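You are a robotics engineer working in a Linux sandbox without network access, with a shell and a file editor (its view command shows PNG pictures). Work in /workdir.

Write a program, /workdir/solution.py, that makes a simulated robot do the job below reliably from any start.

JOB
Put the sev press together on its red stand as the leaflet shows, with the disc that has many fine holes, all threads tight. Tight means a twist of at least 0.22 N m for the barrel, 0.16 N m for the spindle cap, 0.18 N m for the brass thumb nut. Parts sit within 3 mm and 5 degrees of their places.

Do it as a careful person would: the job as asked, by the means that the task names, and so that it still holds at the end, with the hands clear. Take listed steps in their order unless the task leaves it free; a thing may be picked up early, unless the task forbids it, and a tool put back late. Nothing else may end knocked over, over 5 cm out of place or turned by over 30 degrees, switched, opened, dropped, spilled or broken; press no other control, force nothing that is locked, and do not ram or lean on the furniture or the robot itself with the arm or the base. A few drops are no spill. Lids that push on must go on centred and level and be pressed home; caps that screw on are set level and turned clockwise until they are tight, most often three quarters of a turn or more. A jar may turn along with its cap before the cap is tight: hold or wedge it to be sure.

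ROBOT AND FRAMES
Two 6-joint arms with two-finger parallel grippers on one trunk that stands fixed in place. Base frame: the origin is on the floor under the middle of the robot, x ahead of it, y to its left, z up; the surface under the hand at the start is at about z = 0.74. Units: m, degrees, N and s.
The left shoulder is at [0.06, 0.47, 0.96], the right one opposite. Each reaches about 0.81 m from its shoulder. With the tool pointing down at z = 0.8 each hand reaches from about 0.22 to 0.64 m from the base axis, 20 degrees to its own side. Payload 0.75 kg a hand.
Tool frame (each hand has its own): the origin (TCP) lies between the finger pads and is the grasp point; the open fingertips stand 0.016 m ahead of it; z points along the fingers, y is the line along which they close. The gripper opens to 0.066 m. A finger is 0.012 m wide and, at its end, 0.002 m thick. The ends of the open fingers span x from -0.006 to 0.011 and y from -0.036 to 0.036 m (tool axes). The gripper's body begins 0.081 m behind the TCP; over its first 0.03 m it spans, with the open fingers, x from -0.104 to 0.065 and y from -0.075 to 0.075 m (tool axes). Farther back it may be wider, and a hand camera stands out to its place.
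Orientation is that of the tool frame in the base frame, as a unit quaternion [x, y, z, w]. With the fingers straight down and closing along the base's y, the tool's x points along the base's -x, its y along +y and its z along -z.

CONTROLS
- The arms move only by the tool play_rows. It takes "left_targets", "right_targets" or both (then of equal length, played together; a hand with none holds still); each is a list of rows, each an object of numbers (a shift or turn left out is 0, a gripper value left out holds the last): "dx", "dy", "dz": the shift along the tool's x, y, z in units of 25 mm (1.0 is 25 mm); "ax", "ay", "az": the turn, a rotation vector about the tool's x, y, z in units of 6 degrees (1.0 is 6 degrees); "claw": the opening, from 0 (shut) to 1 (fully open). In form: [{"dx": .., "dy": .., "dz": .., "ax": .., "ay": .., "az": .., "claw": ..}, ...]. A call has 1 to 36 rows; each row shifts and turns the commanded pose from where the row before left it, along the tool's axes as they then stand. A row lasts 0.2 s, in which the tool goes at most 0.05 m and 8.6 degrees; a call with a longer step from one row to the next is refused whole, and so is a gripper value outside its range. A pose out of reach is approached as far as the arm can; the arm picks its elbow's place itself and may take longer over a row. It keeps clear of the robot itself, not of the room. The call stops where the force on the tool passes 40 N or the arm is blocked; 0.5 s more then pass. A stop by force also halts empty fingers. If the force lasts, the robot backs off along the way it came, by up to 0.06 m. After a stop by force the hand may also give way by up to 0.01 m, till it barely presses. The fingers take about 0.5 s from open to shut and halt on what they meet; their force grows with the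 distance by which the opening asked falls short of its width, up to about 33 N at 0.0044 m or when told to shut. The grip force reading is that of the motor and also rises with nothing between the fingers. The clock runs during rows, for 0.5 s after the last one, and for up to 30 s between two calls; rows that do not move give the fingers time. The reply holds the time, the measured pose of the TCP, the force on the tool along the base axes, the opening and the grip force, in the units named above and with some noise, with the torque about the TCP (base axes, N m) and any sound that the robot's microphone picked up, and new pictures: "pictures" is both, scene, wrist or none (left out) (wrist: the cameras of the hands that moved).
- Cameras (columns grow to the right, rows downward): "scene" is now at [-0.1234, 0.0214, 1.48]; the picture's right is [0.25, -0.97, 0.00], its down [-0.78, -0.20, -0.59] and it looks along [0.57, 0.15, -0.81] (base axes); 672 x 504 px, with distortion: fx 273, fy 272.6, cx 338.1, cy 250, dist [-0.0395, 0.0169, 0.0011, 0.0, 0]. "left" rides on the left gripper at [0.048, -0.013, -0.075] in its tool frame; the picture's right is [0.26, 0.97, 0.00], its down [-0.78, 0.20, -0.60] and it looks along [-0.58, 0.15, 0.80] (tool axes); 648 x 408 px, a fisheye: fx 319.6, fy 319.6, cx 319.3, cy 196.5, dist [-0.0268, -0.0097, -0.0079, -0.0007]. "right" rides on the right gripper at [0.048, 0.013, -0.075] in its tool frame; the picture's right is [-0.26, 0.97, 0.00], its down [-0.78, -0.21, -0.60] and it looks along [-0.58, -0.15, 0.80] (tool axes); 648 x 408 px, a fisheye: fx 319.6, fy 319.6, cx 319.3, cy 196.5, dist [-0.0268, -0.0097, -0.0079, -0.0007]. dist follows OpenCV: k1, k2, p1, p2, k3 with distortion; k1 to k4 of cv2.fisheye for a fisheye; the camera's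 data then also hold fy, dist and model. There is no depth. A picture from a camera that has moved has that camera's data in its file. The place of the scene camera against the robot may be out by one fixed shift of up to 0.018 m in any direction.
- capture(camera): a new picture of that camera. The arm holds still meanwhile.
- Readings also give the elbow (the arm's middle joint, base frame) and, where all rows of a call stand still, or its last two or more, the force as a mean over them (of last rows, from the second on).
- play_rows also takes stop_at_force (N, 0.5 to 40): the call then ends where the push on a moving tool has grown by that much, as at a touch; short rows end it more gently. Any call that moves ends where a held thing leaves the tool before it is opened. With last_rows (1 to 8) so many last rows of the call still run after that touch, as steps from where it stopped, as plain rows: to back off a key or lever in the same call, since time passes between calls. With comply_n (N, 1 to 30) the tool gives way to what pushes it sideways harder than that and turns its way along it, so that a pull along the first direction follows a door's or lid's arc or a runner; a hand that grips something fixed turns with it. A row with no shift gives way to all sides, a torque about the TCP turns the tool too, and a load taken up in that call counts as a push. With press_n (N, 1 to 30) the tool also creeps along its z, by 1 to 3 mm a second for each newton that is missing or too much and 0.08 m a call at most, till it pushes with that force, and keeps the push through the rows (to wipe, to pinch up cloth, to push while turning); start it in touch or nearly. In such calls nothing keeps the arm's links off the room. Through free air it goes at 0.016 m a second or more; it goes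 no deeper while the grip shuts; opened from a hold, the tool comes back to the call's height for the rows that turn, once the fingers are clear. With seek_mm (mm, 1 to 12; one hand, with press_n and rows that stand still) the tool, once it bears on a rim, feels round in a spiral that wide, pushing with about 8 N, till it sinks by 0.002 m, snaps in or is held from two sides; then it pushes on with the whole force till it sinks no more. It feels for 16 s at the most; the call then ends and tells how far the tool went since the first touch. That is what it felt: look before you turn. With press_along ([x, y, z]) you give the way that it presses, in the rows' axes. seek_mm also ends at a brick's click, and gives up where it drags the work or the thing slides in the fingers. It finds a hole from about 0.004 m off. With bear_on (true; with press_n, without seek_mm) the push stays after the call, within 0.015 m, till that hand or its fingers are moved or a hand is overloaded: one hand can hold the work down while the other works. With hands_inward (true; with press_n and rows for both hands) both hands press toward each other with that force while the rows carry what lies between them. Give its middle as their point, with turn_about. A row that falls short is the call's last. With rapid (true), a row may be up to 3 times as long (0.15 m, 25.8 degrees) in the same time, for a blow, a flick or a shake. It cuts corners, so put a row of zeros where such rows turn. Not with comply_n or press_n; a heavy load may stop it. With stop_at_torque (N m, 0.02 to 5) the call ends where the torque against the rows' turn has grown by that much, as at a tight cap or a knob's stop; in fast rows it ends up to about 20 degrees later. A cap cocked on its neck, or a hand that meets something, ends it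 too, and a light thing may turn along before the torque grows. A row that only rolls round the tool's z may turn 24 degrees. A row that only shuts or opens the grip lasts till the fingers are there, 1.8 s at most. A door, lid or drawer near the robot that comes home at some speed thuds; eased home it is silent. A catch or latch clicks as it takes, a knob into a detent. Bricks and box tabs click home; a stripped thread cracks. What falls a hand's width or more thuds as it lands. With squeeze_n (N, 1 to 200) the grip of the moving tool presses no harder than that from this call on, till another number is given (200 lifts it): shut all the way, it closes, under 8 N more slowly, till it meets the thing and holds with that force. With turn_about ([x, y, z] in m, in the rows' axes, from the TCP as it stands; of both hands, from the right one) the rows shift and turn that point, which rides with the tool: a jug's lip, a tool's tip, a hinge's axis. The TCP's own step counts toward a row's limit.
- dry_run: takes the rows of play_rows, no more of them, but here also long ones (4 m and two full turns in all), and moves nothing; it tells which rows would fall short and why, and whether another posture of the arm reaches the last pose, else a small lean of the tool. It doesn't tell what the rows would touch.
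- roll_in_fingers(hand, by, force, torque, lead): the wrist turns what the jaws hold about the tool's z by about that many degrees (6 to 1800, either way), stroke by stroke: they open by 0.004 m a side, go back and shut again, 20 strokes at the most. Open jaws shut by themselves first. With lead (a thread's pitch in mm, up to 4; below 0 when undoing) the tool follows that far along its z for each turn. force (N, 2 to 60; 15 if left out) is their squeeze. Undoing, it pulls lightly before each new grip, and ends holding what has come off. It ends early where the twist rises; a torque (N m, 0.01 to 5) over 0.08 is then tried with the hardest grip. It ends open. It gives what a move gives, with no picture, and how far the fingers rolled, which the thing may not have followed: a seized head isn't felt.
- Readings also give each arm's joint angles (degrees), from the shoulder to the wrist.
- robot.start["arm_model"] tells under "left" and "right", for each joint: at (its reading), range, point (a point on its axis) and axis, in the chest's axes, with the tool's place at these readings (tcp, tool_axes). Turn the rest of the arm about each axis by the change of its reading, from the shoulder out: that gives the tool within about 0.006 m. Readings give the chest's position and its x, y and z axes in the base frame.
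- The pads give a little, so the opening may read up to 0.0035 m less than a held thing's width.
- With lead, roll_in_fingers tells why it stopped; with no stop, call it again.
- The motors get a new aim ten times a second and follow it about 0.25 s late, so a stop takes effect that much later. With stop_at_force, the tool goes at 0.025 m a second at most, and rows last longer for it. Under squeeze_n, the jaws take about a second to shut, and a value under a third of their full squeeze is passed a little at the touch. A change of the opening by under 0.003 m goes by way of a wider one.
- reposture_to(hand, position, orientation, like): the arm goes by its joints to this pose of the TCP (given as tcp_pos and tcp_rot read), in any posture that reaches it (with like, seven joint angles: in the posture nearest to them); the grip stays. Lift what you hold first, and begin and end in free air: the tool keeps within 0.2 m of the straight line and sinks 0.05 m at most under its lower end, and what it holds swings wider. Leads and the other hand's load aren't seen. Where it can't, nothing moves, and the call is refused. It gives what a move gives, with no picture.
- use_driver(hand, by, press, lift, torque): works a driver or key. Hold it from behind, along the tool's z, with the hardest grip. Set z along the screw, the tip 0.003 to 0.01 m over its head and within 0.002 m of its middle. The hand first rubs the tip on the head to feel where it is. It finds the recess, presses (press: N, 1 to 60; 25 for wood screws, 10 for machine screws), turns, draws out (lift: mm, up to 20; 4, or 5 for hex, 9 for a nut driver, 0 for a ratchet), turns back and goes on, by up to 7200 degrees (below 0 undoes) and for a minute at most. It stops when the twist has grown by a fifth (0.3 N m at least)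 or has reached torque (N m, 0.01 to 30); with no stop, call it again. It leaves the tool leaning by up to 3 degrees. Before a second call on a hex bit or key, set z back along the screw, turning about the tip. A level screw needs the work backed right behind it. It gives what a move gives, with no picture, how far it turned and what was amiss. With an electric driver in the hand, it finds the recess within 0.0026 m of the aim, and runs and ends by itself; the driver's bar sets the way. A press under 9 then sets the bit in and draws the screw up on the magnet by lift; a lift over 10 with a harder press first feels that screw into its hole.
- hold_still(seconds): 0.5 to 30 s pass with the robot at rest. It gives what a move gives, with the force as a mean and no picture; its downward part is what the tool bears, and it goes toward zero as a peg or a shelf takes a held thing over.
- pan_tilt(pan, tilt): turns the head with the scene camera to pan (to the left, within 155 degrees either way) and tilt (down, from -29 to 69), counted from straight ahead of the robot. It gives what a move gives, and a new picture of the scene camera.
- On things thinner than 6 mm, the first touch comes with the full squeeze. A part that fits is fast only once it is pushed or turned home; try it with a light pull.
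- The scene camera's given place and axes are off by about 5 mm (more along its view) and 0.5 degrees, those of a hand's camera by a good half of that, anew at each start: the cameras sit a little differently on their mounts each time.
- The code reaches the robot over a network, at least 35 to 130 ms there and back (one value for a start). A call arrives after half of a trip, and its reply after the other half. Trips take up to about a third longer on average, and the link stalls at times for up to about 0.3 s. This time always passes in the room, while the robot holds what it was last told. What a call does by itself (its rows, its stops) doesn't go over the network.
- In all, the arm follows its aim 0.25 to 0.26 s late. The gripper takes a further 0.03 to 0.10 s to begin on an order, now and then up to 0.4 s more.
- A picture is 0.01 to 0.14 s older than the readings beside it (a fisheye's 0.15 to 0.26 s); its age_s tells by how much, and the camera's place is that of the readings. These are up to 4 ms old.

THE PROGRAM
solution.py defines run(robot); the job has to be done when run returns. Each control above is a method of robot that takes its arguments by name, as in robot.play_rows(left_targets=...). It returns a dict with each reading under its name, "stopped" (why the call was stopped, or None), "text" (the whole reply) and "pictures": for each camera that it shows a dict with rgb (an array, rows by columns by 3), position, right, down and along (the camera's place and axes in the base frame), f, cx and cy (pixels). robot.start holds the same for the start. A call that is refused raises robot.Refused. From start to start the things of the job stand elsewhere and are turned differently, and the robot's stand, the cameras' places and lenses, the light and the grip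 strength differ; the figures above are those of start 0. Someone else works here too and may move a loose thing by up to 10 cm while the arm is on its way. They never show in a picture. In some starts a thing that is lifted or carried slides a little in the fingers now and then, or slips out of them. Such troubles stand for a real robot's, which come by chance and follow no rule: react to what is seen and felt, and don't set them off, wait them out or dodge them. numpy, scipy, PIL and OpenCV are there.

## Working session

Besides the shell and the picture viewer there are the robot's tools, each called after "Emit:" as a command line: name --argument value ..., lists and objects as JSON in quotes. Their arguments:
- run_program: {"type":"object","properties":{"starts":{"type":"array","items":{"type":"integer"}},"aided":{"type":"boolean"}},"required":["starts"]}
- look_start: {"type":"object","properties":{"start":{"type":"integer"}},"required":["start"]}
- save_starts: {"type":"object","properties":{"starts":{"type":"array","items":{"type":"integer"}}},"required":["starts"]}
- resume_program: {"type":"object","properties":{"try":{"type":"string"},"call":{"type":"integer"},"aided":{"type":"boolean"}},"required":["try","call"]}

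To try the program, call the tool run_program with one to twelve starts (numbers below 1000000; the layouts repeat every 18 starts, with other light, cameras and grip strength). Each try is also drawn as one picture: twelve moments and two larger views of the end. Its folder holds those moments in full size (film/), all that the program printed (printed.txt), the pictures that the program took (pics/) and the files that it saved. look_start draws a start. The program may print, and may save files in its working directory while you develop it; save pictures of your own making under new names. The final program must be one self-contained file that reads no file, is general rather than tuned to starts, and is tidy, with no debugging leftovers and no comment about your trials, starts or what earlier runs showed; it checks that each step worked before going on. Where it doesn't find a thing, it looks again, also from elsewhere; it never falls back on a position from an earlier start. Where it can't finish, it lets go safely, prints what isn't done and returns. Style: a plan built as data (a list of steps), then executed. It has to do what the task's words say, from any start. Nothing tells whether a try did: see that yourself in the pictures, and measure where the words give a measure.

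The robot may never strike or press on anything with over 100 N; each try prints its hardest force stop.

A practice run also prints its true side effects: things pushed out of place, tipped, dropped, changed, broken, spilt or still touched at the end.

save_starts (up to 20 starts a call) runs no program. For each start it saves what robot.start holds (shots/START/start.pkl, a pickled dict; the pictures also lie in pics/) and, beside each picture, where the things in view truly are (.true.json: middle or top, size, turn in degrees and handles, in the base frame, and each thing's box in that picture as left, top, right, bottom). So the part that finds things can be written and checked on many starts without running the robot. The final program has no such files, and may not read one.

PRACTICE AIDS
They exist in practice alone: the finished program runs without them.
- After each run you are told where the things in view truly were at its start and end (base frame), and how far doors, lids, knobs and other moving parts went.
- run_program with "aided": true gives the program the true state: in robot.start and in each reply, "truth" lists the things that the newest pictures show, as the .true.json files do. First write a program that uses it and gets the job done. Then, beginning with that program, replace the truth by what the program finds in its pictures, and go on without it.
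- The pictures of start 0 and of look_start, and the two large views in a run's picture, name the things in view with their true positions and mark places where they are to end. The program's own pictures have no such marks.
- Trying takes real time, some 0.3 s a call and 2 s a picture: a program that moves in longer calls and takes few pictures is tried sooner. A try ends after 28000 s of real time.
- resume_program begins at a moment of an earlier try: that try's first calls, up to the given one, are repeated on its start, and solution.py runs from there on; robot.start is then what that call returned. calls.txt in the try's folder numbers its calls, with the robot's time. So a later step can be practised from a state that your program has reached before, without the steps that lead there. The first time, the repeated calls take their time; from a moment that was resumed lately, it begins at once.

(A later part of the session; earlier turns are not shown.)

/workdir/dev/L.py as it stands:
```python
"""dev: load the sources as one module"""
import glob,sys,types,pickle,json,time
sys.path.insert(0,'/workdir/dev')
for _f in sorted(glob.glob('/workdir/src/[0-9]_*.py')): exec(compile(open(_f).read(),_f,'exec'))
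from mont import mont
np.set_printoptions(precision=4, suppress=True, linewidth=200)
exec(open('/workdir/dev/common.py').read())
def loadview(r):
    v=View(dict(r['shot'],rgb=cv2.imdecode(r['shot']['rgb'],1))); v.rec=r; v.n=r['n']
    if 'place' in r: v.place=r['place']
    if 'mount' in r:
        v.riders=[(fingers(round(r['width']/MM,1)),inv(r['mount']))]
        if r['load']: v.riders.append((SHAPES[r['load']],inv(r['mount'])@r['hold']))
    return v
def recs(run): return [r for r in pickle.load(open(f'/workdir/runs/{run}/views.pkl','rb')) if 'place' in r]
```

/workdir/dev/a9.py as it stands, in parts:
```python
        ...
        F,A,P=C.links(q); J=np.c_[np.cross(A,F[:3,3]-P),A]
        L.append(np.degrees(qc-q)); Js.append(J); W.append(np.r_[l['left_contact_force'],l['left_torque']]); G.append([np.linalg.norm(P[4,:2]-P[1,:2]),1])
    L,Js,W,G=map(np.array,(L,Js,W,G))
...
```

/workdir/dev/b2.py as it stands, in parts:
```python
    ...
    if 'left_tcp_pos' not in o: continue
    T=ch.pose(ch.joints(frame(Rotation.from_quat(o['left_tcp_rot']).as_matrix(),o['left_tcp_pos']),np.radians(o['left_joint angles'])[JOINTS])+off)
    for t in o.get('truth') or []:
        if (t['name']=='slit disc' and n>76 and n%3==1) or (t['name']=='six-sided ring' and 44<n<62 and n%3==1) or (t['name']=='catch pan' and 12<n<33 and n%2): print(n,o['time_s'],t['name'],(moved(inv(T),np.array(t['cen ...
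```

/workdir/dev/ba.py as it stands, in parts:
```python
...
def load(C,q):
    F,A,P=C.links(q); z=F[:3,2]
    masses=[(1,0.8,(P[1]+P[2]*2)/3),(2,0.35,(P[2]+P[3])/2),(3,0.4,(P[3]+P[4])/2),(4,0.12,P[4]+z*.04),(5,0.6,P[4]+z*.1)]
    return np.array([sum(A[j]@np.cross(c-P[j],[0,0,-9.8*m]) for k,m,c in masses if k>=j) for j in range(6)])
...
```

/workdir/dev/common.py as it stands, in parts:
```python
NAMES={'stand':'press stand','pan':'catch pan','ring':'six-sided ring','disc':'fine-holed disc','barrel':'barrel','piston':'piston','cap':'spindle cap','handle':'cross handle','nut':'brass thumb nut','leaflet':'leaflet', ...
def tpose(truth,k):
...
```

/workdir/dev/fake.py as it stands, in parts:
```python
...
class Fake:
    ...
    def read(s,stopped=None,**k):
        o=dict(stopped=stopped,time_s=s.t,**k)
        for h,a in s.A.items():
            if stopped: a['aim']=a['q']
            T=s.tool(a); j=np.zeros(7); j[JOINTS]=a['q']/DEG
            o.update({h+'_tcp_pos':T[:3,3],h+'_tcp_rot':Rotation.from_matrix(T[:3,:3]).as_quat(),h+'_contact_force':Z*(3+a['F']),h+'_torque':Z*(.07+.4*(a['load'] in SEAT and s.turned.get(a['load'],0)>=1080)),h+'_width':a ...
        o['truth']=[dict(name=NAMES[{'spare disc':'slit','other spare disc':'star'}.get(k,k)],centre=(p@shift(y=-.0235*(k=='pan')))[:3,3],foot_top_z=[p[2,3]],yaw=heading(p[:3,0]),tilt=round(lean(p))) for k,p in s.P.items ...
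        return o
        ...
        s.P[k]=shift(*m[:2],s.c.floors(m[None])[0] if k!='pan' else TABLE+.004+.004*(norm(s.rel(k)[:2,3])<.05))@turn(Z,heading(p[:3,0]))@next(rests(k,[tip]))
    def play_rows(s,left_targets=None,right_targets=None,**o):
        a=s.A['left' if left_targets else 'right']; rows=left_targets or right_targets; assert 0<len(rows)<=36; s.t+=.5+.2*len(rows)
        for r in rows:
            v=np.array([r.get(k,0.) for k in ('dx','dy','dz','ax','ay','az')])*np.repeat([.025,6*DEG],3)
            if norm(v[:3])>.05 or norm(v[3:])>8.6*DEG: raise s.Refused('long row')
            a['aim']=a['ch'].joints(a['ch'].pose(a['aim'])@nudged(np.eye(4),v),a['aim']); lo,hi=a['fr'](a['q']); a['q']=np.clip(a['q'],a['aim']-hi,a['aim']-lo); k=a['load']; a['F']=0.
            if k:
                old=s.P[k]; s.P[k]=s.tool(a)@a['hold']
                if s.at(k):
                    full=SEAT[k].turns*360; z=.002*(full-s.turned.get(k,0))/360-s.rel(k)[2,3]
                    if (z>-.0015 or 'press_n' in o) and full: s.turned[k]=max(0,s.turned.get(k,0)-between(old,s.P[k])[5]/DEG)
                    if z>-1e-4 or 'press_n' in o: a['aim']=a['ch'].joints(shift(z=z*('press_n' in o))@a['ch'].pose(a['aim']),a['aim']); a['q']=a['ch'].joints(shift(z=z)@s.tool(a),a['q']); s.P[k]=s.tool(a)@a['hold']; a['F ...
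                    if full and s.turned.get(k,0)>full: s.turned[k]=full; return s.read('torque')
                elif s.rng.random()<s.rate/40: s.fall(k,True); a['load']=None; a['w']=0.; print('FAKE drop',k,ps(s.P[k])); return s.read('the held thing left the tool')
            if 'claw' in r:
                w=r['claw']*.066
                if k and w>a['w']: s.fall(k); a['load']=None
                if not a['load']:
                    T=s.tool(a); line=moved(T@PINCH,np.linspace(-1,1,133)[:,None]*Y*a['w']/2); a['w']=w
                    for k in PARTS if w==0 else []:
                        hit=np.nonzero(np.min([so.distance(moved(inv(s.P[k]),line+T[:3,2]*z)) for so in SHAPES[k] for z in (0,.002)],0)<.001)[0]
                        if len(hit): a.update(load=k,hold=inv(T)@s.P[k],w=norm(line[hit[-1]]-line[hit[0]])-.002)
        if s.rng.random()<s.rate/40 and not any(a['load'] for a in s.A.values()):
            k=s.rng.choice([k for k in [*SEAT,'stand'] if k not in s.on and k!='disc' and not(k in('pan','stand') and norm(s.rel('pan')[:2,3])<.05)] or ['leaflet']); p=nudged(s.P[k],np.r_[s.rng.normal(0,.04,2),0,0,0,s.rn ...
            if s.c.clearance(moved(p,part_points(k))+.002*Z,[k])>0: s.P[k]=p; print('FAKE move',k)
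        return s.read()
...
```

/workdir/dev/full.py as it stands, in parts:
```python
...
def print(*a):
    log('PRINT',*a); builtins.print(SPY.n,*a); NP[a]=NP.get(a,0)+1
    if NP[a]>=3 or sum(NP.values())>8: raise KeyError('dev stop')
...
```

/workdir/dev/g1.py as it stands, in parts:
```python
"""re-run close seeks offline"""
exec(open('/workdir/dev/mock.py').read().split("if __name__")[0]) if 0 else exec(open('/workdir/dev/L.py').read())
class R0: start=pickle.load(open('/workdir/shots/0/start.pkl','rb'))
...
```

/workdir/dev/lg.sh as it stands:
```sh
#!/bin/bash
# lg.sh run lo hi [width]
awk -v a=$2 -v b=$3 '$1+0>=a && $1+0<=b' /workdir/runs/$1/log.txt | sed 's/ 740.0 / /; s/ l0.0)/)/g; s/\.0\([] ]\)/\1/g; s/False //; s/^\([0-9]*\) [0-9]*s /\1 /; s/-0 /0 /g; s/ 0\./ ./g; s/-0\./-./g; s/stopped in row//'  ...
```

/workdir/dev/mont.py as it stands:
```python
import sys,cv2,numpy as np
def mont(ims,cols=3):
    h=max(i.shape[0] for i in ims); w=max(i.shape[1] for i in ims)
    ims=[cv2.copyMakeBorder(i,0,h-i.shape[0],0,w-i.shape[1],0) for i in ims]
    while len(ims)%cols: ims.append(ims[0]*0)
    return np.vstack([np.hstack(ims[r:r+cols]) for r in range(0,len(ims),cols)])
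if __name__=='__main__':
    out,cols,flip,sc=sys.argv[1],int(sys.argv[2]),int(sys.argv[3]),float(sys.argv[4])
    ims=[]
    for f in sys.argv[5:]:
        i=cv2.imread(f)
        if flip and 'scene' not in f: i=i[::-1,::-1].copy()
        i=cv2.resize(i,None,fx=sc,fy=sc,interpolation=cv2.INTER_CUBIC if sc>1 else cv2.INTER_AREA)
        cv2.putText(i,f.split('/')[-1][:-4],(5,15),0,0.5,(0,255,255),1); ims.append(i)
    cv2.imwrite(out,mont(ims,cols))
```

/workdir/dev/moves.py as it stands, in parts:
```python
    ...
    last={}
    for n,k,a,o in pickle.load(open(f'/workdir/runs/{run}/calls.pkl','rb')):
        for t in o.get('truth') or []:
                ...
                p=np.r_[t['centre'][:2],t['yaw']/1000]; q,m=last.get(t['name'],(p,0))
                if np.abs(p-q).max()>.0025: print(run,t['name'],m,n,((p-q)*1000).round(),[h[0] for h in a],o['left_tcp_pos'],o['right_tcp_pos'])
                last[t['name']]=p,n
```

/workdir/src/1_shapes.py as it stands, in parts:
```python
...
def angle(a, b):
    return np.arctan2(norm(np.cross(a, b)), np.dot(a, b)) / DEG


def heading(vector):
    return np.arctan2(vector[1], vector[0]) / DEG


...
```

```bash
cd /workdir && cat > dev/tw.py <<'E'
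"""tw.py run lo hi : per call true yaws of the tower and wrist torque"""
exec(open('/workdir/dev/L.py').read())
run,lo,hi=sys.argv[1],int(sys.argv[2]),int(sys.argv[3])
T={}
for n,k,a,o in pickle.load(open(f'/workdir/runs/{run}/calls.pkl','rb')):
    for t in o.get('truth') or []: T[t['name']]=t
    if lo<=n<=hi and 'left_tcp_rot' in o:
        R=Rotation.from_quat(o['left_tcp_rot']).as_matrix()
        rows=a.get('left_targets',[])
        print(n,k[:4],len(rows),'c' if any('claw' in r for r in rows) else ' ','hand %.1f l%.0f z%.1f'%(heading(R[:,1]),180-angle(R[:,2],Z),o['left_tcp_pos'][2]*1e3),'T%.2f'%-(R[:,2]@o['left_torque']),'F',np.round(o['left_contact_force']).astype(int),'w%.1f g%.0f'%(o['left_width']*1e3,o['left_grasp_force']),' '.join('%s%d%s'%(q[0],T[NAMES[q]]['yaw'],'/%d'%T[NAMES[q]]['tilt'] if T[NAMES[q]].get('tilt') else '')+('@%d'%(T[NAMES[q]]['foot_top_z'][0]*1e3-740+.5) if q in sys.argv[4:] else '') for q in ('stand','ring','barrel','cap','handle','nut') if NAMES[q] in T and (norm(np.subtract(T[NAMES[q]]['centre'],T['press stand']['centre'])[:2])<.03 or q in sys.argv[4:])),'STOP' if o['stopped'] else '',o.get('sound') or '')
E
export OPENBLAS_NUM_THREADS=1; python3 dev/tw.py 017_start50 522 534 cap; python3 dev/tw.py 017_start50 736 780 nut; python3 dev/tw.py 017_start41 860 875 nut
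```

```text
522 play 2 c hand -153.9 l3 z909.6 T0.04 F [ 17 -13   0] w57.8 g27 s177 r-125 b-111 c12@150  
523 play 12   hand 146.4 l2 z909.3 T0.01 F [ 3 -3  7] w57.6 g27 s177 r-126 b-111 c-48@149  
524 play 12   hand 86.7 l2 z909.1 T0.06 F [-21  13   1] w57.6 g27 s177 r-126 b-111 c-107@149  
525 play 30   hand 27.2 l3 z908.6 T-0.01 F [-3  3  0] w57.3 g25 s177 r-126 b-112 c-163@149 STOP 
526 play 4   hand 26.6 l3 z908.6 T0.21 F [-1  0 -1] w57.3 g25 s177 r-126 b-112 c-164@149  
527 play 4   hand 25.4 l3 z908.6 T0.22 F [ 7 -7  3] w57.3 g26 s177 r-126 b-112 c-165@149  
528 play 4   hand 23.9 l3 z908.6 T0.27 F [ 1 -1  1] w57.3 g26 s177 r-126 b-112 c-167@149  
529 play 4   hand 22.3 l3 z908.6 T0.33 F [ 1 -2  1] w57.3 g26 s177 r-126 b-112 c-168@149  
530 play 4   hand 21.0 l3 z908.6 T0.29 F [ 4 -3  3] w57.3 g26 s177 r-126 b-112 c-170@149  
531 play 4   hand 19.6 l3 z908.5 T0.32 F [11 -8  5] w57.3 g25 s177 r-126 b-112 c-171@149  
532 play 2 c hand 18.2 l3 z908.4 T0.05 F [ 7 -6  4] w65.7 g0 s177 r-126 b-112 c-171@149  
533 play 9   hand 19.3 l3 z1035.0 T-0.00 F [-22  16 -11] w65.7 g0 s177 r-126 b-112 c-171@149  
534 play 2 c hand 19.3 l3 z1035.7 T0.03 F [-22  15 -11] w65.7 g0 s177 r-126 b-112 c-171@149  
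737 play 1   hand -158.4 l2 z988.1 T-0.03 F [-2  4 -9] w38.4 g0 s177 r-126 b-112 c-171 h9 n-159@227  
738 play 1   hand -158.8 l2 z988.3 T0.06 F [ 4 -2  1] w38.4 g0 s177 r-126 b-112 c-171 h9 n-159@227  
739 play 1   hand -159.1 l2 z988.4 T0.03 F [-4  2 -3] w38.4 g0 s177 r-126 b-112 c-171 h9 n-159@227  
740 play 2 c hand -159.1 l2 z988.5 T0.02 F [-5  3 -1] w25.2 g27 s177 r-126 b-112 c-171 h9 n-159@227  
741 play 30   hand 160.6 l1 z988.2 T-0.09 F [-12   8  -2] w24.5 g27 s177 r-126 b-112 c-171 h9 n177@227 STOP 
742 play 4   hand 160.3 l1 z988.2 T0.18 F [-3  1  0] w24.5 g27 s177 r-126 b-112 c-171 h9 n177@227  
743 play 4   hand 158.9 l1 z988.2 T0.24 F [-3  1  1] w24.5 g27 s177 r-126 b-112 c-171 h9 n176@227  
744 play 4   hand 157.6 l1 z988.2 T0.24 F [-2 -1  1] w24.5 g27 s177 r-126 b-112 c-171 h9 n175@227  
745 play 4   hand 156.1 l1 z988.1 T0.22 F [ 3 -2  4] w24.5 g27 s177 r-126 b-112 c-171 h9 n175@227  
746 play 4   hand 154.6 l1 z988.2 T0.26 F [-10   7   0] w24.5 g27 s177 r-126 b-112 c-171 h9 n173@227  
747 play 4   hand 153.2 l1 z988.2 T0.27 F [-12   8  -1] w24.5 g27 s177 r-126 b-112 c-171 h9 n173@227  
748 play 4   hand 151.5 l1 z988.2 T0.26 F [-2  0  0] w24.4 g27 s177 r-126 b-112 c-172 h8 n171@227  
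749 play 4   hand 150.4 l1 z988.2 T0.27 F [-10   7  -1] w24.4 g27 s177 r-126 b-112 c-172 h8 n171@227  
750 play 4   hand 148.7 l1 z988.1 T0.28 F [ 4 -3  3] w24.4 g27 s177 r-126 b-112 c-173 h7 n169@227  
751 play 4   hand 147.0 l1 z988.2 T0.26 F [-11   6   0] w24.4 g27 s177 r-126 b-112 c-173 h7 n169@227  
752 play 4   hand 145.8 l1 z988.2 T0.26 F [-12   7  -1] w24.4 g26 s177 r-126 b-112 c-173 h6 n168@227  
753 play 4   hand 144.2 l2 z988.4 T0.25 F [-19  13  -5] w24.6 g27 s177 r-126 b-112 c-173 h6 n168@227  
754 play 30   hand 142.3 l2 z988.5 T-0.05 F [-3  2  0] w24.2 g27 s177 r-124 b-111 c-171 h8 n169@227 STOP 
755 play 4   hand 141.1 l1 z988.4 T0.02 F [ 3 -3  3] w24.6 g27 s177 r-124 b-111 c-172 h8 n169@227  
756 play 4   hand 139.9 l1 z988.3 T0.07 F [ 3 -2  3] w24.5 g27 s177 r-124 b-111 c-172 h8 n169@227  
757 play 4   hand 138.5 l1 z988.4 T0.08 F [ 3 -3  2] w24.4 g27 s177 r-124 b-111 c-172 h8 n169@227  
758 play 4   hand 136.9 l1 z988.4 T0.07 F [-14  10  -1] w24.2 g27 s177 r-125 b-111 c-172 h8 n169@227  
759 play 4   hand 135.4 l1 z988.5 T0.10 F [-22  13  -6] w24.1 g27 s177 r-125 b-111 c-172 h7 n168@227  
760 play 4   hand 134.1 l1 z988.6 T0.14 F [-16  10  -2] w23.6 g27 s177 r-125 b-111 c-172 h7 n168@227  
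761 play 4   hand 132.7 l2 z988.7 T0.10 F [ 6 -6  6] w23.5 g27 s177 r-125/1 b-111/1 c-172/1 h7/1 n168/1@227  
762 play 4   hand 131.1 l1 z988.9 T0.14 F [-5  2  0] w23.5 g27 s177 r-125/1 b-112/1 c-172/1 h7/1 n168/1@227  
763 play 4   hand 129.5 l2 z988.9 T0.13 F [-14   8  -2] w23.5 g27 s177 r-126/1 b-112/1 c-173/1 h6/1 n167/1@227  
764 play 4   hand 128.4 l2 z989.0 T0.15 F [-15   9  -2] w23.5 g26 s177 r-126/1 b-112/1 c-173/1 h6/1 n167/1@227  
765 play 4   hand 127.1 l1 z988.9 T0.23 F [ 15 -12  11] w23.3 g27 s177 r-126/1 b-112/1 c-173/1 h6/1 n167/1@227  
766 play 4   hand 125.2 l2 z988.9 T0.14 F [-12   7  -1] w23.2 g27 s177 r-126/1 b-112/1 c-173/1 h6/1 n167/1@227  
767 play 30   hand 113.2 l2 z989.9 T-0.11 F [-16  11  -2] w22.7 g27 s177 r-126/3 b-112/3 c179/3 h-1/3 n156/3@227 STOP 
768 play 4   hand 113.0 l2 z989.9 T0.13 F [-12   9  -2] w22.6 g27 s177 r-126/3 b-112/3 c179/3 h-1/3 n156/3@227  
769 play 4   hand 111.1 l2 z989.9 T0.02 F [-11   8   0] w22.4 g26 s177 r-126/3 b-112/3 c179/3 h-1/3 n156/3@227  
770 play 4   hand 109.6 l2 z989.9 T0.05 F [-4  3  0] w22.0 g27 s177 r-126/2 b-112/2 c179/2 h-1/2 n156/2@227  
771 play 4   hand 108.2 l2 z989.8 T0.04 F [ 2 -2  3] w21.6 g26 s177 r-126/2 b-112/2 c179/2 h-1/2 n156/2@227  
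772 play 4   hand 106.4 l2 z990.0 T0.10 F [-16  10  -2] w21.4 g28 s177 r-126/3 b-112/3 c179/3 h-1/3 n156/3@227  
773 play 4   hand 105.1 l2 z990.3 T0.08 F [ 15 -12  10] w20.9 g27 s177 r-126/3 b-112/3 c179/3 h-1/3 n156/3@227  
774 play 4   hand 105.1 l2 z1004.8 T-0.02 F [13 -9  6] w0.0 g18 s177 r-124 b-111 c-179 h0 n157@227 STOP 
775 play 2 c hand 105.1 l3 z1003.5 T-0.01 F [-1  2 -3] w66.0 g0 s177 r-124 b-111 c-179 h0 n157@227  
776 play 4   hand 105.6 l2 z1057.5 T-0.05 F [-22  17 -13] w66.0 g0 s177 r-124 b-111 c-179 h0 n157@227  
777 play 2 c hand 105.8 l2 z1057.7 T-0.07 F [-22  16 -12] w66.0 g0 s177 r-124 b-111 c-179 h0 n157@227  
778 play 0   hand 105.8 l2 z1057.8 T-0.07 F [-21  15 -11] w66.0 g0 s177 r-124 b-111 c-179 h0 n157@227  
779 play 23   hand 3.2 l14 z1003.6 T0.05 F [20 -8  4] w66.0 g0 s177 r-124 b-111 c-179 h0 n157@227  
860 play 1   hand 149.3 l11 z987.3 T0.01 F [ 6 -2  4] w38.4 g0 s-91 r-94 b-173 c12 h12 n-172@227  
861 play 1   hand 149.2 l11 z986.8 T0.05 F [ 3 -1  2] w38.4 g0 s-91 r-94 b-173 c12 h12 n-172@227  
862 play 2 c hand 149.0 l11 z986.6 T-0.04 F [-1  1  0] w24.9 g33 s-91 r-94 b-173 c13 h12 n-172@227  
863 play 30   hand 131.1 l10 z986.7 T-0.10 F [ 7 -4  6] w24.3 g32 s-91 r-94 b-173 c12 h12 n-179@227 STOP 
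864 play 4   hand 130.8 l10 z986.7 T0.17 F [-2  1  0] w24.3 g33 s-91 r-94 b-173 c12 h12 n-180@227  
865 play 4   hand 129.6 l10 z986.8 T0.17 F [-11   6   0] w24.3 g33 s-91 r-94 b-173 c12 h12 n180@227  
866 play 4   hand 128.4 l10 z986.8 T0.19 F [-11   6  -1] w24.3 g34 s-91 r-94 b-173 c12 h12 n179@227  
867 play 4   hand 126.8 l10 z986.9 T0.22 F [-15  10  -4] w24.7 g33 s-91 r-94 b-173 c12 h12 n178@227  
868 play 4   hand 125.2 l10 z987.0 T0.24 F [-16  10  -3] w24.7 g33 s-91 r-94 b-173 c12 h12 n176@227  
869 play 4   hand 123.7 l10 z987.0 T0.25 F [-12   7   0] w24.7 g33 s-91 r-94 b-173 c12 h12 n176@227  
870 play 4   hand 122.2 l10 z987.1 T0.29 F [-18  10  -2] w24.7 g33 s-91 r-94 b-173 c12 h12 n174@227  
871 play 4   hand 120.9 l10 z987.1 T0.28 F [-17  11  -3] w24.7 g32 s-91 r-94 b-173 c12 h12 n173@227  
872 play 4   hand 119.6 l10 z987.1 T0.31 F [-11   7   0] w24.7 g34 s-91 r-94 b-173 c12 h12 n172@227  
873 play 2 c hand 118.2 l10 z988.2 T0.04 F [-16   9  -7] w38.4 g0 s-91 r-94 b-173 c12 h12 n172@227  
874 play 4   hand 118.4 l10 z1041.1 T-0.02 F [-19  12 -10] w38.4 g0 s-91 r-94 b-173 c12 h12 n172@227  
875 play 2 c hand 118.4 l10 z1041.9 T0.01 F [-20  11 -10] w66.0 g0 s-91 r-94 b-173 c12 h12 n172@227  
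```

```bash
cd /workdir && export OPENBLAS_NUM_THREADS=1; python3 dev/tw.py 017_start50 355 362 barrel;echo; python3 dev/tw.py 017_start41 321 327 barrel; echo; python3 dev/tw.py 017_start41 484 490 cap; echo; python3 dev/tw.py 017_start51 281 288 barrel; echo;  python3 dev/tw.py 017_start51 486 494 cap; echo; python3 dev/tw.py 017_start51 824 831 nut; echo; python3 dev/tw.py 017_start43 670 676 cap; python3 dev/tw.py 017_start43 975 984 nut
```

```text
355 play 12   hand 76.7 l2 z890.6 T0.03 F [-19  12  -1] w48.9 g27 s-174 r-117 b-2@73  
356 play 12   hand 16.5 l3 z890.8 T0.06 F [-12   9   1] w48.9 g27 s-174 r-117/1 b-61/1@73  
357 play 30   hand -34.6 l2 z890.8 T-0.08 F [ 1 -1  0] w48.9 g27 s177 r-125 b-111@73 STOP 
358 play 4   hand -35.3 l2 z890.5 T0.08 F [ 2 -2  1] w48.9 g27 s177 r-126 b-112@73  
359 play 4   hand -35.5 l2 z890.4 T0.35 F [10 -6  2] w48.9 g28 s177 r-126 b-112@72  
360 play 4   hand -35.7 l2 z890.3 T0.73 F [11 -8  4] w48.9 g27 s177 r-126 b-112@72  
361 play 2 c hand -38.4 l2 z889.9 T0.04 F [10 -7  2] w62.6 g0 s177 r-126 b-112@72  
362 play 5   hand -38.4 l2 z959.9 T0.04 F [ 0  0 -8] w62.6 g0 s177 r-126 b-112@72  

321 play 12   hand 74.6 l0 z889.5 T0.01 F [-11   8   0] w49.2 g33 s-90 r-93 b-84@73  
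322 play 30   hand 15.2 l1 z889.4 T0.14 F [-5  3  4] w49.2 g33 s-90 r-93/2 b-144/2@72  
323 play 30   hand -12.2 l0 z889.1 T-0.00 F [ 3 -3  0] w49.1 g33 s-91 r-93/1 b-172/1@72 STOP 
324 play 4   hand -12.8 l0 z889.0 T0.20 F [ 4 -4  2] w49.1 g32 s-91 r-94/1 b-172/1@72  
325 play 4   hand -13.0 l0 z889.0 T0.59 F [ 4 -4  1] w49.1 g32 s-91 r-94/1 b-173/1@72  
326 play 2 c hand -14.8 l0 z889.2 T0.04 F [ 0 -1  0] w62.8 g0 s-91 r-94 b-172@72  
327 play 5   hand -15.1 l1 z956.1 T0.02 F [ 1  0 -9] w62.8 g0 s-91 r-94 b-172@72  

484 play 12   hand 70.7 l1 z908.0 T0.07 F [-18  14  -1] w57.8 g33 s-91 r-93/1 b-172/1 c104/1@149  
485 play 12   hand 10.8 l1 z908.4 T0.05 F [-12   9   0] w57.8 g33 s-91 r-93/2 b-172/2 c44/2@149  
486 play 30   hand -26.5 l1 z907.7 T-0.04 F [ 1 -2  0] w57.2 g30 s-91 r-94 b-173 c13@149 STOP 
487 play 4   hand -26.7 l1 z907.7 T0.24 F [ 2 -1  0] w57.0 g31 s-91 r-94 b-173 c12@149  
488 play 4   hand -26.8 l1 z907.7 T0.61 F [-1 -1  0] w57.0 g31 s-91 r-94 b-173 c12@149  
489 play 2 c hand -29.1 l1 z907.7 T0.02 F [ 1 -1  0] w65.9 g0 s-91 r-94 b-173 c12@149  
490 play 9   hand -29.3 l1 z1026.8 T0.02 F [-12   8  -8] w65.9 g0 s-91 r-94 b-173 c12@149  

281 play 12   hand 82.3 l4 z893.1 T0.00 F [-14  12   1] w49.4 g33 s39 r-84/1 b125/1@73  
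282 play 30   hand 22.4 l4 z893.1 T0.09 F [-6  5  4] w49.4 g33 s39 r-84/2 b66/2@72  
283 play 30   hand -10.1 l4 z892.7 T-0.01 F [-6  4  0] w49.4 g33 s39 r-82/1 b35/1@72 STOP 
284 play 4   hand -11.2 l4 z892.6 T0.06 F [ 4 -2  2] w49.4 g33 s39 r-83/1 b34/1@72  
285 play 4   hand -11.8 l4 z892.6 T0.24 F [-4  2  0] w49.4 g32 s39 r-84/1 b33/1@72  
286 play 4   hand -12.2 l4 z892.5 T0.54 F [-4  2  1] w49.4 g33 s39 r-84/1 b33/1@72  
287 play 2 c hand -14.4 l4 z892.4 T0.06 F [ 3 -2  1] w63.3 g0 s39 r-83 b34@72  
288 play 5   hand -15.0 l4 z959.4 T-0.00 F [ 1  1 -9] w63.3 g0 s39 r-83 b34@72  

486 play 12   hand 77.1 l4 z913.5 T0.04 F [-12  10   1] w57.4 g32 s39 r-84/1 b33/1 c-24/1@149  
487 play 30   hand 18.1 l4 z913.0 T0.23 F [ 1 -1  6] w57.4 g33 s39 r-84 b33 c-83@149  
488 play 30   hand 9.0 l4 z913.0 T-0.11 F [ 4 -2  3] w57.4 g33 s39 r-84 b33 c-92@149 STOP 
489 play 4   hand 8.8 l4 z913.0 T0.20 F [ 2 -2  3] w57.4 g33 s39 r-84 b33 c-92@149  
490 play 4   hand 8.1 l4 z913.0 T0.30 F [ 1 -2  2] w57.4 g33 s39 r-84 b33 c-93@149  
491 play 4   hand 6.7 l4 z913.0 T0.32 F [ 1 -2  2] w57.4 g33 s39 r-84 b33 c-94@149  
492 play 4   hand 5.2 l4 z913.0 T0.37 F [ 4 -3  3] w57.4 g33 s39 r-84 b33 c-96@149  
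493 play 2 c hand 3.9 l4 z912.8 T0.03 F [ 5 -5  2] w65.9 g0 s39 r-84 b33 c-96@149  
494 play 9   hand 2.3 l4 z1036.5 T-0.03 F [ 1  0 -8] w65.9 g0 s39 r-84 b33 c-96@149  

824 play 2 c hand -170.7 l5 z987.5 T0.03 F [-6  4 -1] w24.7 g32 s39 r-84 b33 c-96 h-11 n162@227  
825 play 30   hand 130.6 l7 z987.5 T0.26 F [-4  2  0] w24.6 g33 s39 r-84 b33 c-96 h-12 n104@227  
826 play 30   hand 98.6 l6 z987.5 T-0.14 F [-1  0  0] w24.1 g32 s39 r-84 b33 c-102 h-18 n86@227 STOP 
827 play 4   hand 98.4 l6 z987.5 T0.21 F [ 3 -2  2] w24.1 g33 s39 r-84 b32 c-102 h-18 n85@227  
828 play 4   hand 97.5 l6 z987.5 T0.32 F [0 0 1] w24.1 g33 s39 r-84 b32 c-102 h-18 n85@227  
829 play 4   hand 96.3 l6 z987.5 T0.38 F [0 0 0] w24.1 g33 s39 r-84 b32 c-102 h-18 n84@227  
830 play 2 c hand 94.8 l6 z987.5 T0.05 F [ 2 -2  2] w38.3 g0 s39 r-84 b32 c-102 h-18 n84@227  
831 play 4   hand 94.0 l6 z1040.7 T-0.06 F [-1 -1 -8] w38.3 g0 s39 r-84 b32 c-102 h-18 n84@227  

670 play 12   hand 92.1 l2 z911.0 T0.06 F [-16   9   1] w57.1 g30 s-86 r31/1 b-25/1 c-101/1@149  
671 play 30   hand 32.6 l2 z910.2 T0.24 F [ 3 -1  8] w57.1 g30 s-86 r31/1 b-25/1 c-160/1@149  
672 play 30   hand 14.7 l2 z910.0 T-0.14 F [-3  1  0] w57.1 g30 s-86 r31 b-26 c-177@149 STOP 
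673 play 4   hand 14.5 l2 z910.0 T0.18 F [0 0 1] w56.9 g30 s-86 r31 b-27 c-177@149  
674 play 4   hand 14.3 l2 z910.0 T0.48 F [0 0 1] w56.9 g30 s-86 r31 b-27 c-178@149  
675 play 2 c hand 12.4 l2 z910.0 T0.06 F [1 0 1] w65.8 g0 s-86 r31 b-27 c-177@149  
676 play 9   hand 13.2 l3 z1034.8 T-0.05 F [-23  12 -10] w65.8 g0 s-86 r31 b-27 c-177@149  
975 play 2 c hand -153.3 l3 z988.8 T-0.02 F [14 -9 15] w25.0 g30 s-87 r31 b-26 c-177 h-177 n-36@227  
976 play 30   hand 147.3 l2 z992.5 T0.17 F [-10   6 -12] w24.8 g30 s-87 r31 b-27 c-177 h-177 n-87@229  
977 play 30   hand 135.2 l2 z990.7 T-0.14 F [-2  0  1] w24.6 g31 s-87 r31/1 b-27/1 c-177/1 h-177/1 n-90/1@227 STOP 
978 play 4   hand 134.9 l2 z990.9 T0.21 F [-12   6  -8] w24.6 g30 s-87 r31/1 b-27/1 c-177/1 h-177/1 n-90/1@227  
979 play 4   hand 134.0 l2 z990.9 T0.28 F [-11   6  -6] w24.6 g30 s-87 r31 b-27 c-178 h-177 n-91@227  
980 play 4   hand 132.5 l2 z990.8 T0.31 F [-6  3 -2] w24.6 g29 s-87 r31 b-27 c-178 h-177 n-92@227  
981 play 4   hand 130.9 l2 z990.8 T0.31 F [-4  2 -2] w24.6 g30 s-87 r31 b-27 c-178 h-178 n-93@227  
982 play 4   hand 129.5 l2 z990.8 T0.35 F [-5  2 -2] w24.6 g30 s-87 r31 b-27 c-178 h-178 n-94@227  
983 play 2 c hand 129.4 l2 z990.8 T-0.00 F [-7  4 -4] w38.6 g0 s-87 r31 b-27 c-178 h-178 n-94@227  
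984 play 4   hand 128.7 l2 z1045.2 T0.05 F [-23  13 -11] w38.6 g0 s-87 r31 b-27 c-178 h-178 n-94@227  
```

```bash
cd /workdir && export OPENBLAS_NUM_THREADS=1; grep -a "^357 " runs/017_start50/log.txt | cut -c1-150; dev/lg.sh 017_start52 250 372 150 | grep -v "  wind" | tail -52; python3 dev/tw.py 017_start52 338 360 barrel
```

```text
357 681s   stopped: stopped in row 29 (left hand): the torque grew by the amount asked; the commanded pose is now the measured one
357 681s twist 1059 True (-1.8 -1.7 72.8 y110.4 l0.4) P -0.7 T -0.08 true (-0.0 0.0 73.0 y72.0 t0) (475.0 181.0 740.0 y177.0 l0.0)
250 advance left -.1 [0.2 .2 -.1 | -.1 0 -.1] P 3.7 (261.2 81.5 4 y61 t0)
258 seek barrel 2 1 .50/12 (263.2 79.3 4.3 y124.2) true (261.2 81.5 4 y61 t0)
258 PICK left barrel tilt (0, 0) eff .70 open 64 (313.6 -45.1 744.1 y5.1)
260 confirm barrel .49 [-.2 .6 .5 | 0 0 -.9]
262 confirm barrel .54 [-.1 0 .2 | 0 0 2.5]
268 advance left -2.5 [0.1 1.5 -2.5 | .7 .1 -.1] P 3.1 
274 inhand barrel [-.6 .4 -.4 | 0 0 -.3] .41 (260 76.6 27.6 y126.2 l0.8) true (260 79.7 26 y61 t1) w .0494
276 inhand barrel [6.3 -.8 -2.4 | 0 2.1 -.5] .33 (6 3.7 106.1 y-116.6 l2.4) true (1.9 -1.2 104 y178 t0) w .0494
276 press 1 .89/138 [0.5 -.4 0 | 0 0 -.1] true (376 221 y-120.0)
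278 inhand barrel [-.1 -.3 0 | 0 0 -0] .33 (0.7 -1.3 92 y-117.2 l0.5) true (-1.5 -5.5 89 y177 t2) w .0494
278 press 1 .86/156 [0 .1 0 | 0 0 -.1] true (376 221 y-120.0)
290 advance left 8.5 [2.2 -3 8.5 | -.9 -.7 -.3] P 12.6 (-.9 -.5 78 y175 t5)
300 advance left 7.1 [0.3 -.6 7.1 | -.1 -.6 -.2] P 14.9 (-1.2 -1.9 78 y171 t4)
301 twist 0 (1 .6 77.7 y-176.9 l0.4) P 6 T .09 true (-.5 .9 78 y111 t1) (376 222 y-120.0)
302 twist 60 (0.7 -3 77.3 y123.1 l0.2) P -.9 T .00 true (0 0 78 y51 t0) (376 222 y-120.0)
303 twist 120 (-1.8 -1 76.9 y63.3 l0.4) P 13.8 T .02 true (1.2 1.9 77 y-8 t2) (376 222 y-120.0)
304 twist 179 (-3.9 -2 76.4 y3.6 l0.4) P -5.6 T .07 true (0.5 -.9 77 y-68 t0) (376 222 y-120.0)
305 twist 239 (-3.2 1.9 75.6 y-32.5 l0.3) P 12 T .06 true (0.9 .5 77 y-104 t0) (376 222 y-120.0)
309 press 1 .73/149 [-.5 0 0 | 0 0 -.1] true (376 222 y-120.0)
313 twist 275 (0.5 .2 74.1 y174.9 l0.1) P 12.7 T .13 true (0 0 77 y-166 t0) (376 222 y-120.0)
314 twist 335 (0.4 -1.3 73.9 y115.1 l0.2) P -2.5 T .05 true (1.4 -.4 76 y134 t0) (376 222 y-120.0)
315 twist 395 (-.9 -1.4 73.2 y55.2 l0.5) P 13.4 T -.02 true (0 0 76 y74 t0) (376 222 y-120.0)
316 twist 455 (-1.2 -1 74.8 y-5.2 l0.3) P -2.5 T .10 true (1.4 -.4 77 y14 t1) (376 222 y-120.0)
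317 twist 515 (-2.1 .5 73 y-39.7 l0.1) P 7.5 T .15 true (0.9 .5 76 y-21 t0) (376 222 y-120.0)
321 press 1 .75/155 [0.2 -.1 0 | 0 0 .1] true (376 222 y-120.0)
326 twist 550 (-.7 .7 73.8 y175.2 l0.5) P -6.3 T .11 true (0.5 -.9 75 y-78 t0) (376 222 y-120.0)
327 twist 609 (0.2 -.3 73.5 y115.6 l0.4) P -.1 T .06 true (0 0 75 y-137 t0) (376 222 y-120.0)
328 twist 669 (-.6 -1.1 73 y55.4 l0.5) P 9.5 T .02 true (0 0 75 y163 t0) (376 222 y-120.0)
329 twist 729 (-1.4 -.8 72.9 y-4.7 l0.5) P 8.1 T .15 true (0.9 .5 74 y103 t0) (376 222 y-120.0)
330 twist 789 (-1.7 .1 72.7 y-40.2 l0.4) P 9.5 T .10 true (0.9 .5 74 y67 t0) (376 222 y-120.0)
334 press 1 .72/154 [-.2 0 0 | 0 0 -.1] true (376 222 y-120.0)
342 twist 825 (-.6 .3 72.2 y174.8 l0.4) P 9.1 T .06 true (0.5 -.9 74 y12 t0) (376 222 y-120.0)
343 twist 885 (0.3 -.7 71.8 y115.7 l0.3) P -4.1 T .02 true (0 0 73 y-47 t0) (376 222 y-120.0)
344 twist 944 (-.6 -1.4 70.9 y55.3 l0.3) P 9.9 T -.04 true (0 0 73 y-107 t0) (376 222 y-120.0)
345 twist 1004 (-.5 -1 71.5 y-4.9 l0.2) P -1.5 T .05 true (0.9 .5 73 y-167 t1) (376 222 y-120.0)
346 twist 1065 (-2.4 -.6 70.2 y-39.8 l0.4) P 3.4 T .08 true (0 0 73 y158 t0) (376 222 y-120.0)
350 press 1 .71/153 [0.1 -.1 0 | 0 0 -.1] true (376 222 y-120.0)
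354 twist 1100 (-9 1.5 70 y175.6 l0.5) P 4.8 T .05 true (3.7 -2.5 72 y129 t4) (376 222 y-120.0)
355   stopped:  6 (left hand): the held thing left the tool; the commanded pose is now the measured one
357 PRINT Trouble: the barrel slipped out of the fingers; trying again.
363 press 2 .54/594 [-.3 .9 0 | 0 0 .1] true (376 222 y-120.0)
368 press 1 .60/157 [0.2 -.9 0 | 0 0 -.2] true (376 222 y-120.0)
372 PRINT Trouble: the fingers missed the barrel; trying again.
338 play 1   hand -169.7 l1 z889.8 T0.02 F [ 6 -5 -3] w62.7 g0 s-120 r-61 b-53@74  
339 play 1   hand -169.1 l1 z890.0 T0.02 F [ 5 -2  0] w62.7 g0 s-120 r-61 b-53@74  
340 play 1   hand -169.4 l1 z889.9 T0.01 F [10 -7 -2] w62.7 g0 s-120 r-61 b-53@74  
341 play 2 c hand -169.6 l1 z890.0 T-0.05 F [10 -7  0] w49.3 g23 s-120 r-60/1 b-52/1@74  
342 play 12   hand 130.4 l1 z888.8 T0.06 F [ 3 -2 10] w49.0 g22 s-120 r-60 b-108@74  
343 play 12   hand 71.2 l2 z888.5 T0.02 F [10 -9  0] w49.0 g22 s-120 r-63 b-167@73  
344 play 12   hand 10.9 l3 z887.7 T-0.04 F [ 4 -2 11] w49.0 g22 s-120 r-63 b133@73  
345 play 30   hand -49.3 l3 z888.3 T0.05 F [ 0  0 -1] w49.0 g22 s-120 r-62/1 b73/1@73  
346 play 17   hand -84.2 l2 z886.9 T0.08 F [-4  4  2] w49.0 g22 s-120 r-62 b38@73  
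347 play 2 c hand -84.4 l2 z886.9 T0.07 F [0 0 0] w62.8 g0 s-120 r-62 b38@73  
348 play 36   hand -169.8 l1 z886.4 T-0.08 F [-12  10  -1] w62.8 g0 s-120 r-62 b38@73  
349 play 2   hand -169.7 l1 z886.5 T-0.10 F [-11  10  -1] w62.8 g0 s-120 r-62 b38@73  
351 play 1   hand -169.4 l1 z887.0 T0.05 F [ 6 -4 -6] w62.8 g0 s-120 r-62 b38@73  
352 play 1   hand -169.4 l0 z889.2 T0.02 F [ 8 -7 -4] w62.8 g0 s-120 r-62 b38@73  
353 play 2 c hand -169.4 l0 z890.1 T0.02 F [ 3 -1 -2] w49.3 g24 s-120 r-62 b38@73  
354 play 30   hand 131.4 l2 z888.2 T0.05 F [5 3 5] w45.9 g15 s-120 r-62/4 b9/4@72  
355 play 30   hand 123.6 l2 z888.9 T0.04 F [ 6 -5  3] w0.1 g18 s-120 b160/106@48 STOP 
356 play 5   hand 123.5 l2 z954.1 T-0.02 F [ 0  2 -9] w0.1 g18 s-120 b-18/170@-1  
357 play 2 c hand 123.5 l2 z955.5 T-0.01 F [ 4 -3 -6] w65.9 g0 s-120 b-19/177@0  
358 play 2 c hand 123.5 l2 z955.8 T-0.01 F [ 5 -3 -6] w65.9 g0 s-120 b-19/180@0  
359 play 0   hand 123.5 l2 z956.2 T0.00 F [ 4 -3 -6] w65.9 g0 s-120 b-19/180@0  
360 play 23   hand 27.0 l17 z945.2 T-0.03 F [13 -6  1] w65.9 g0 s-120 b-19/180@0  
```

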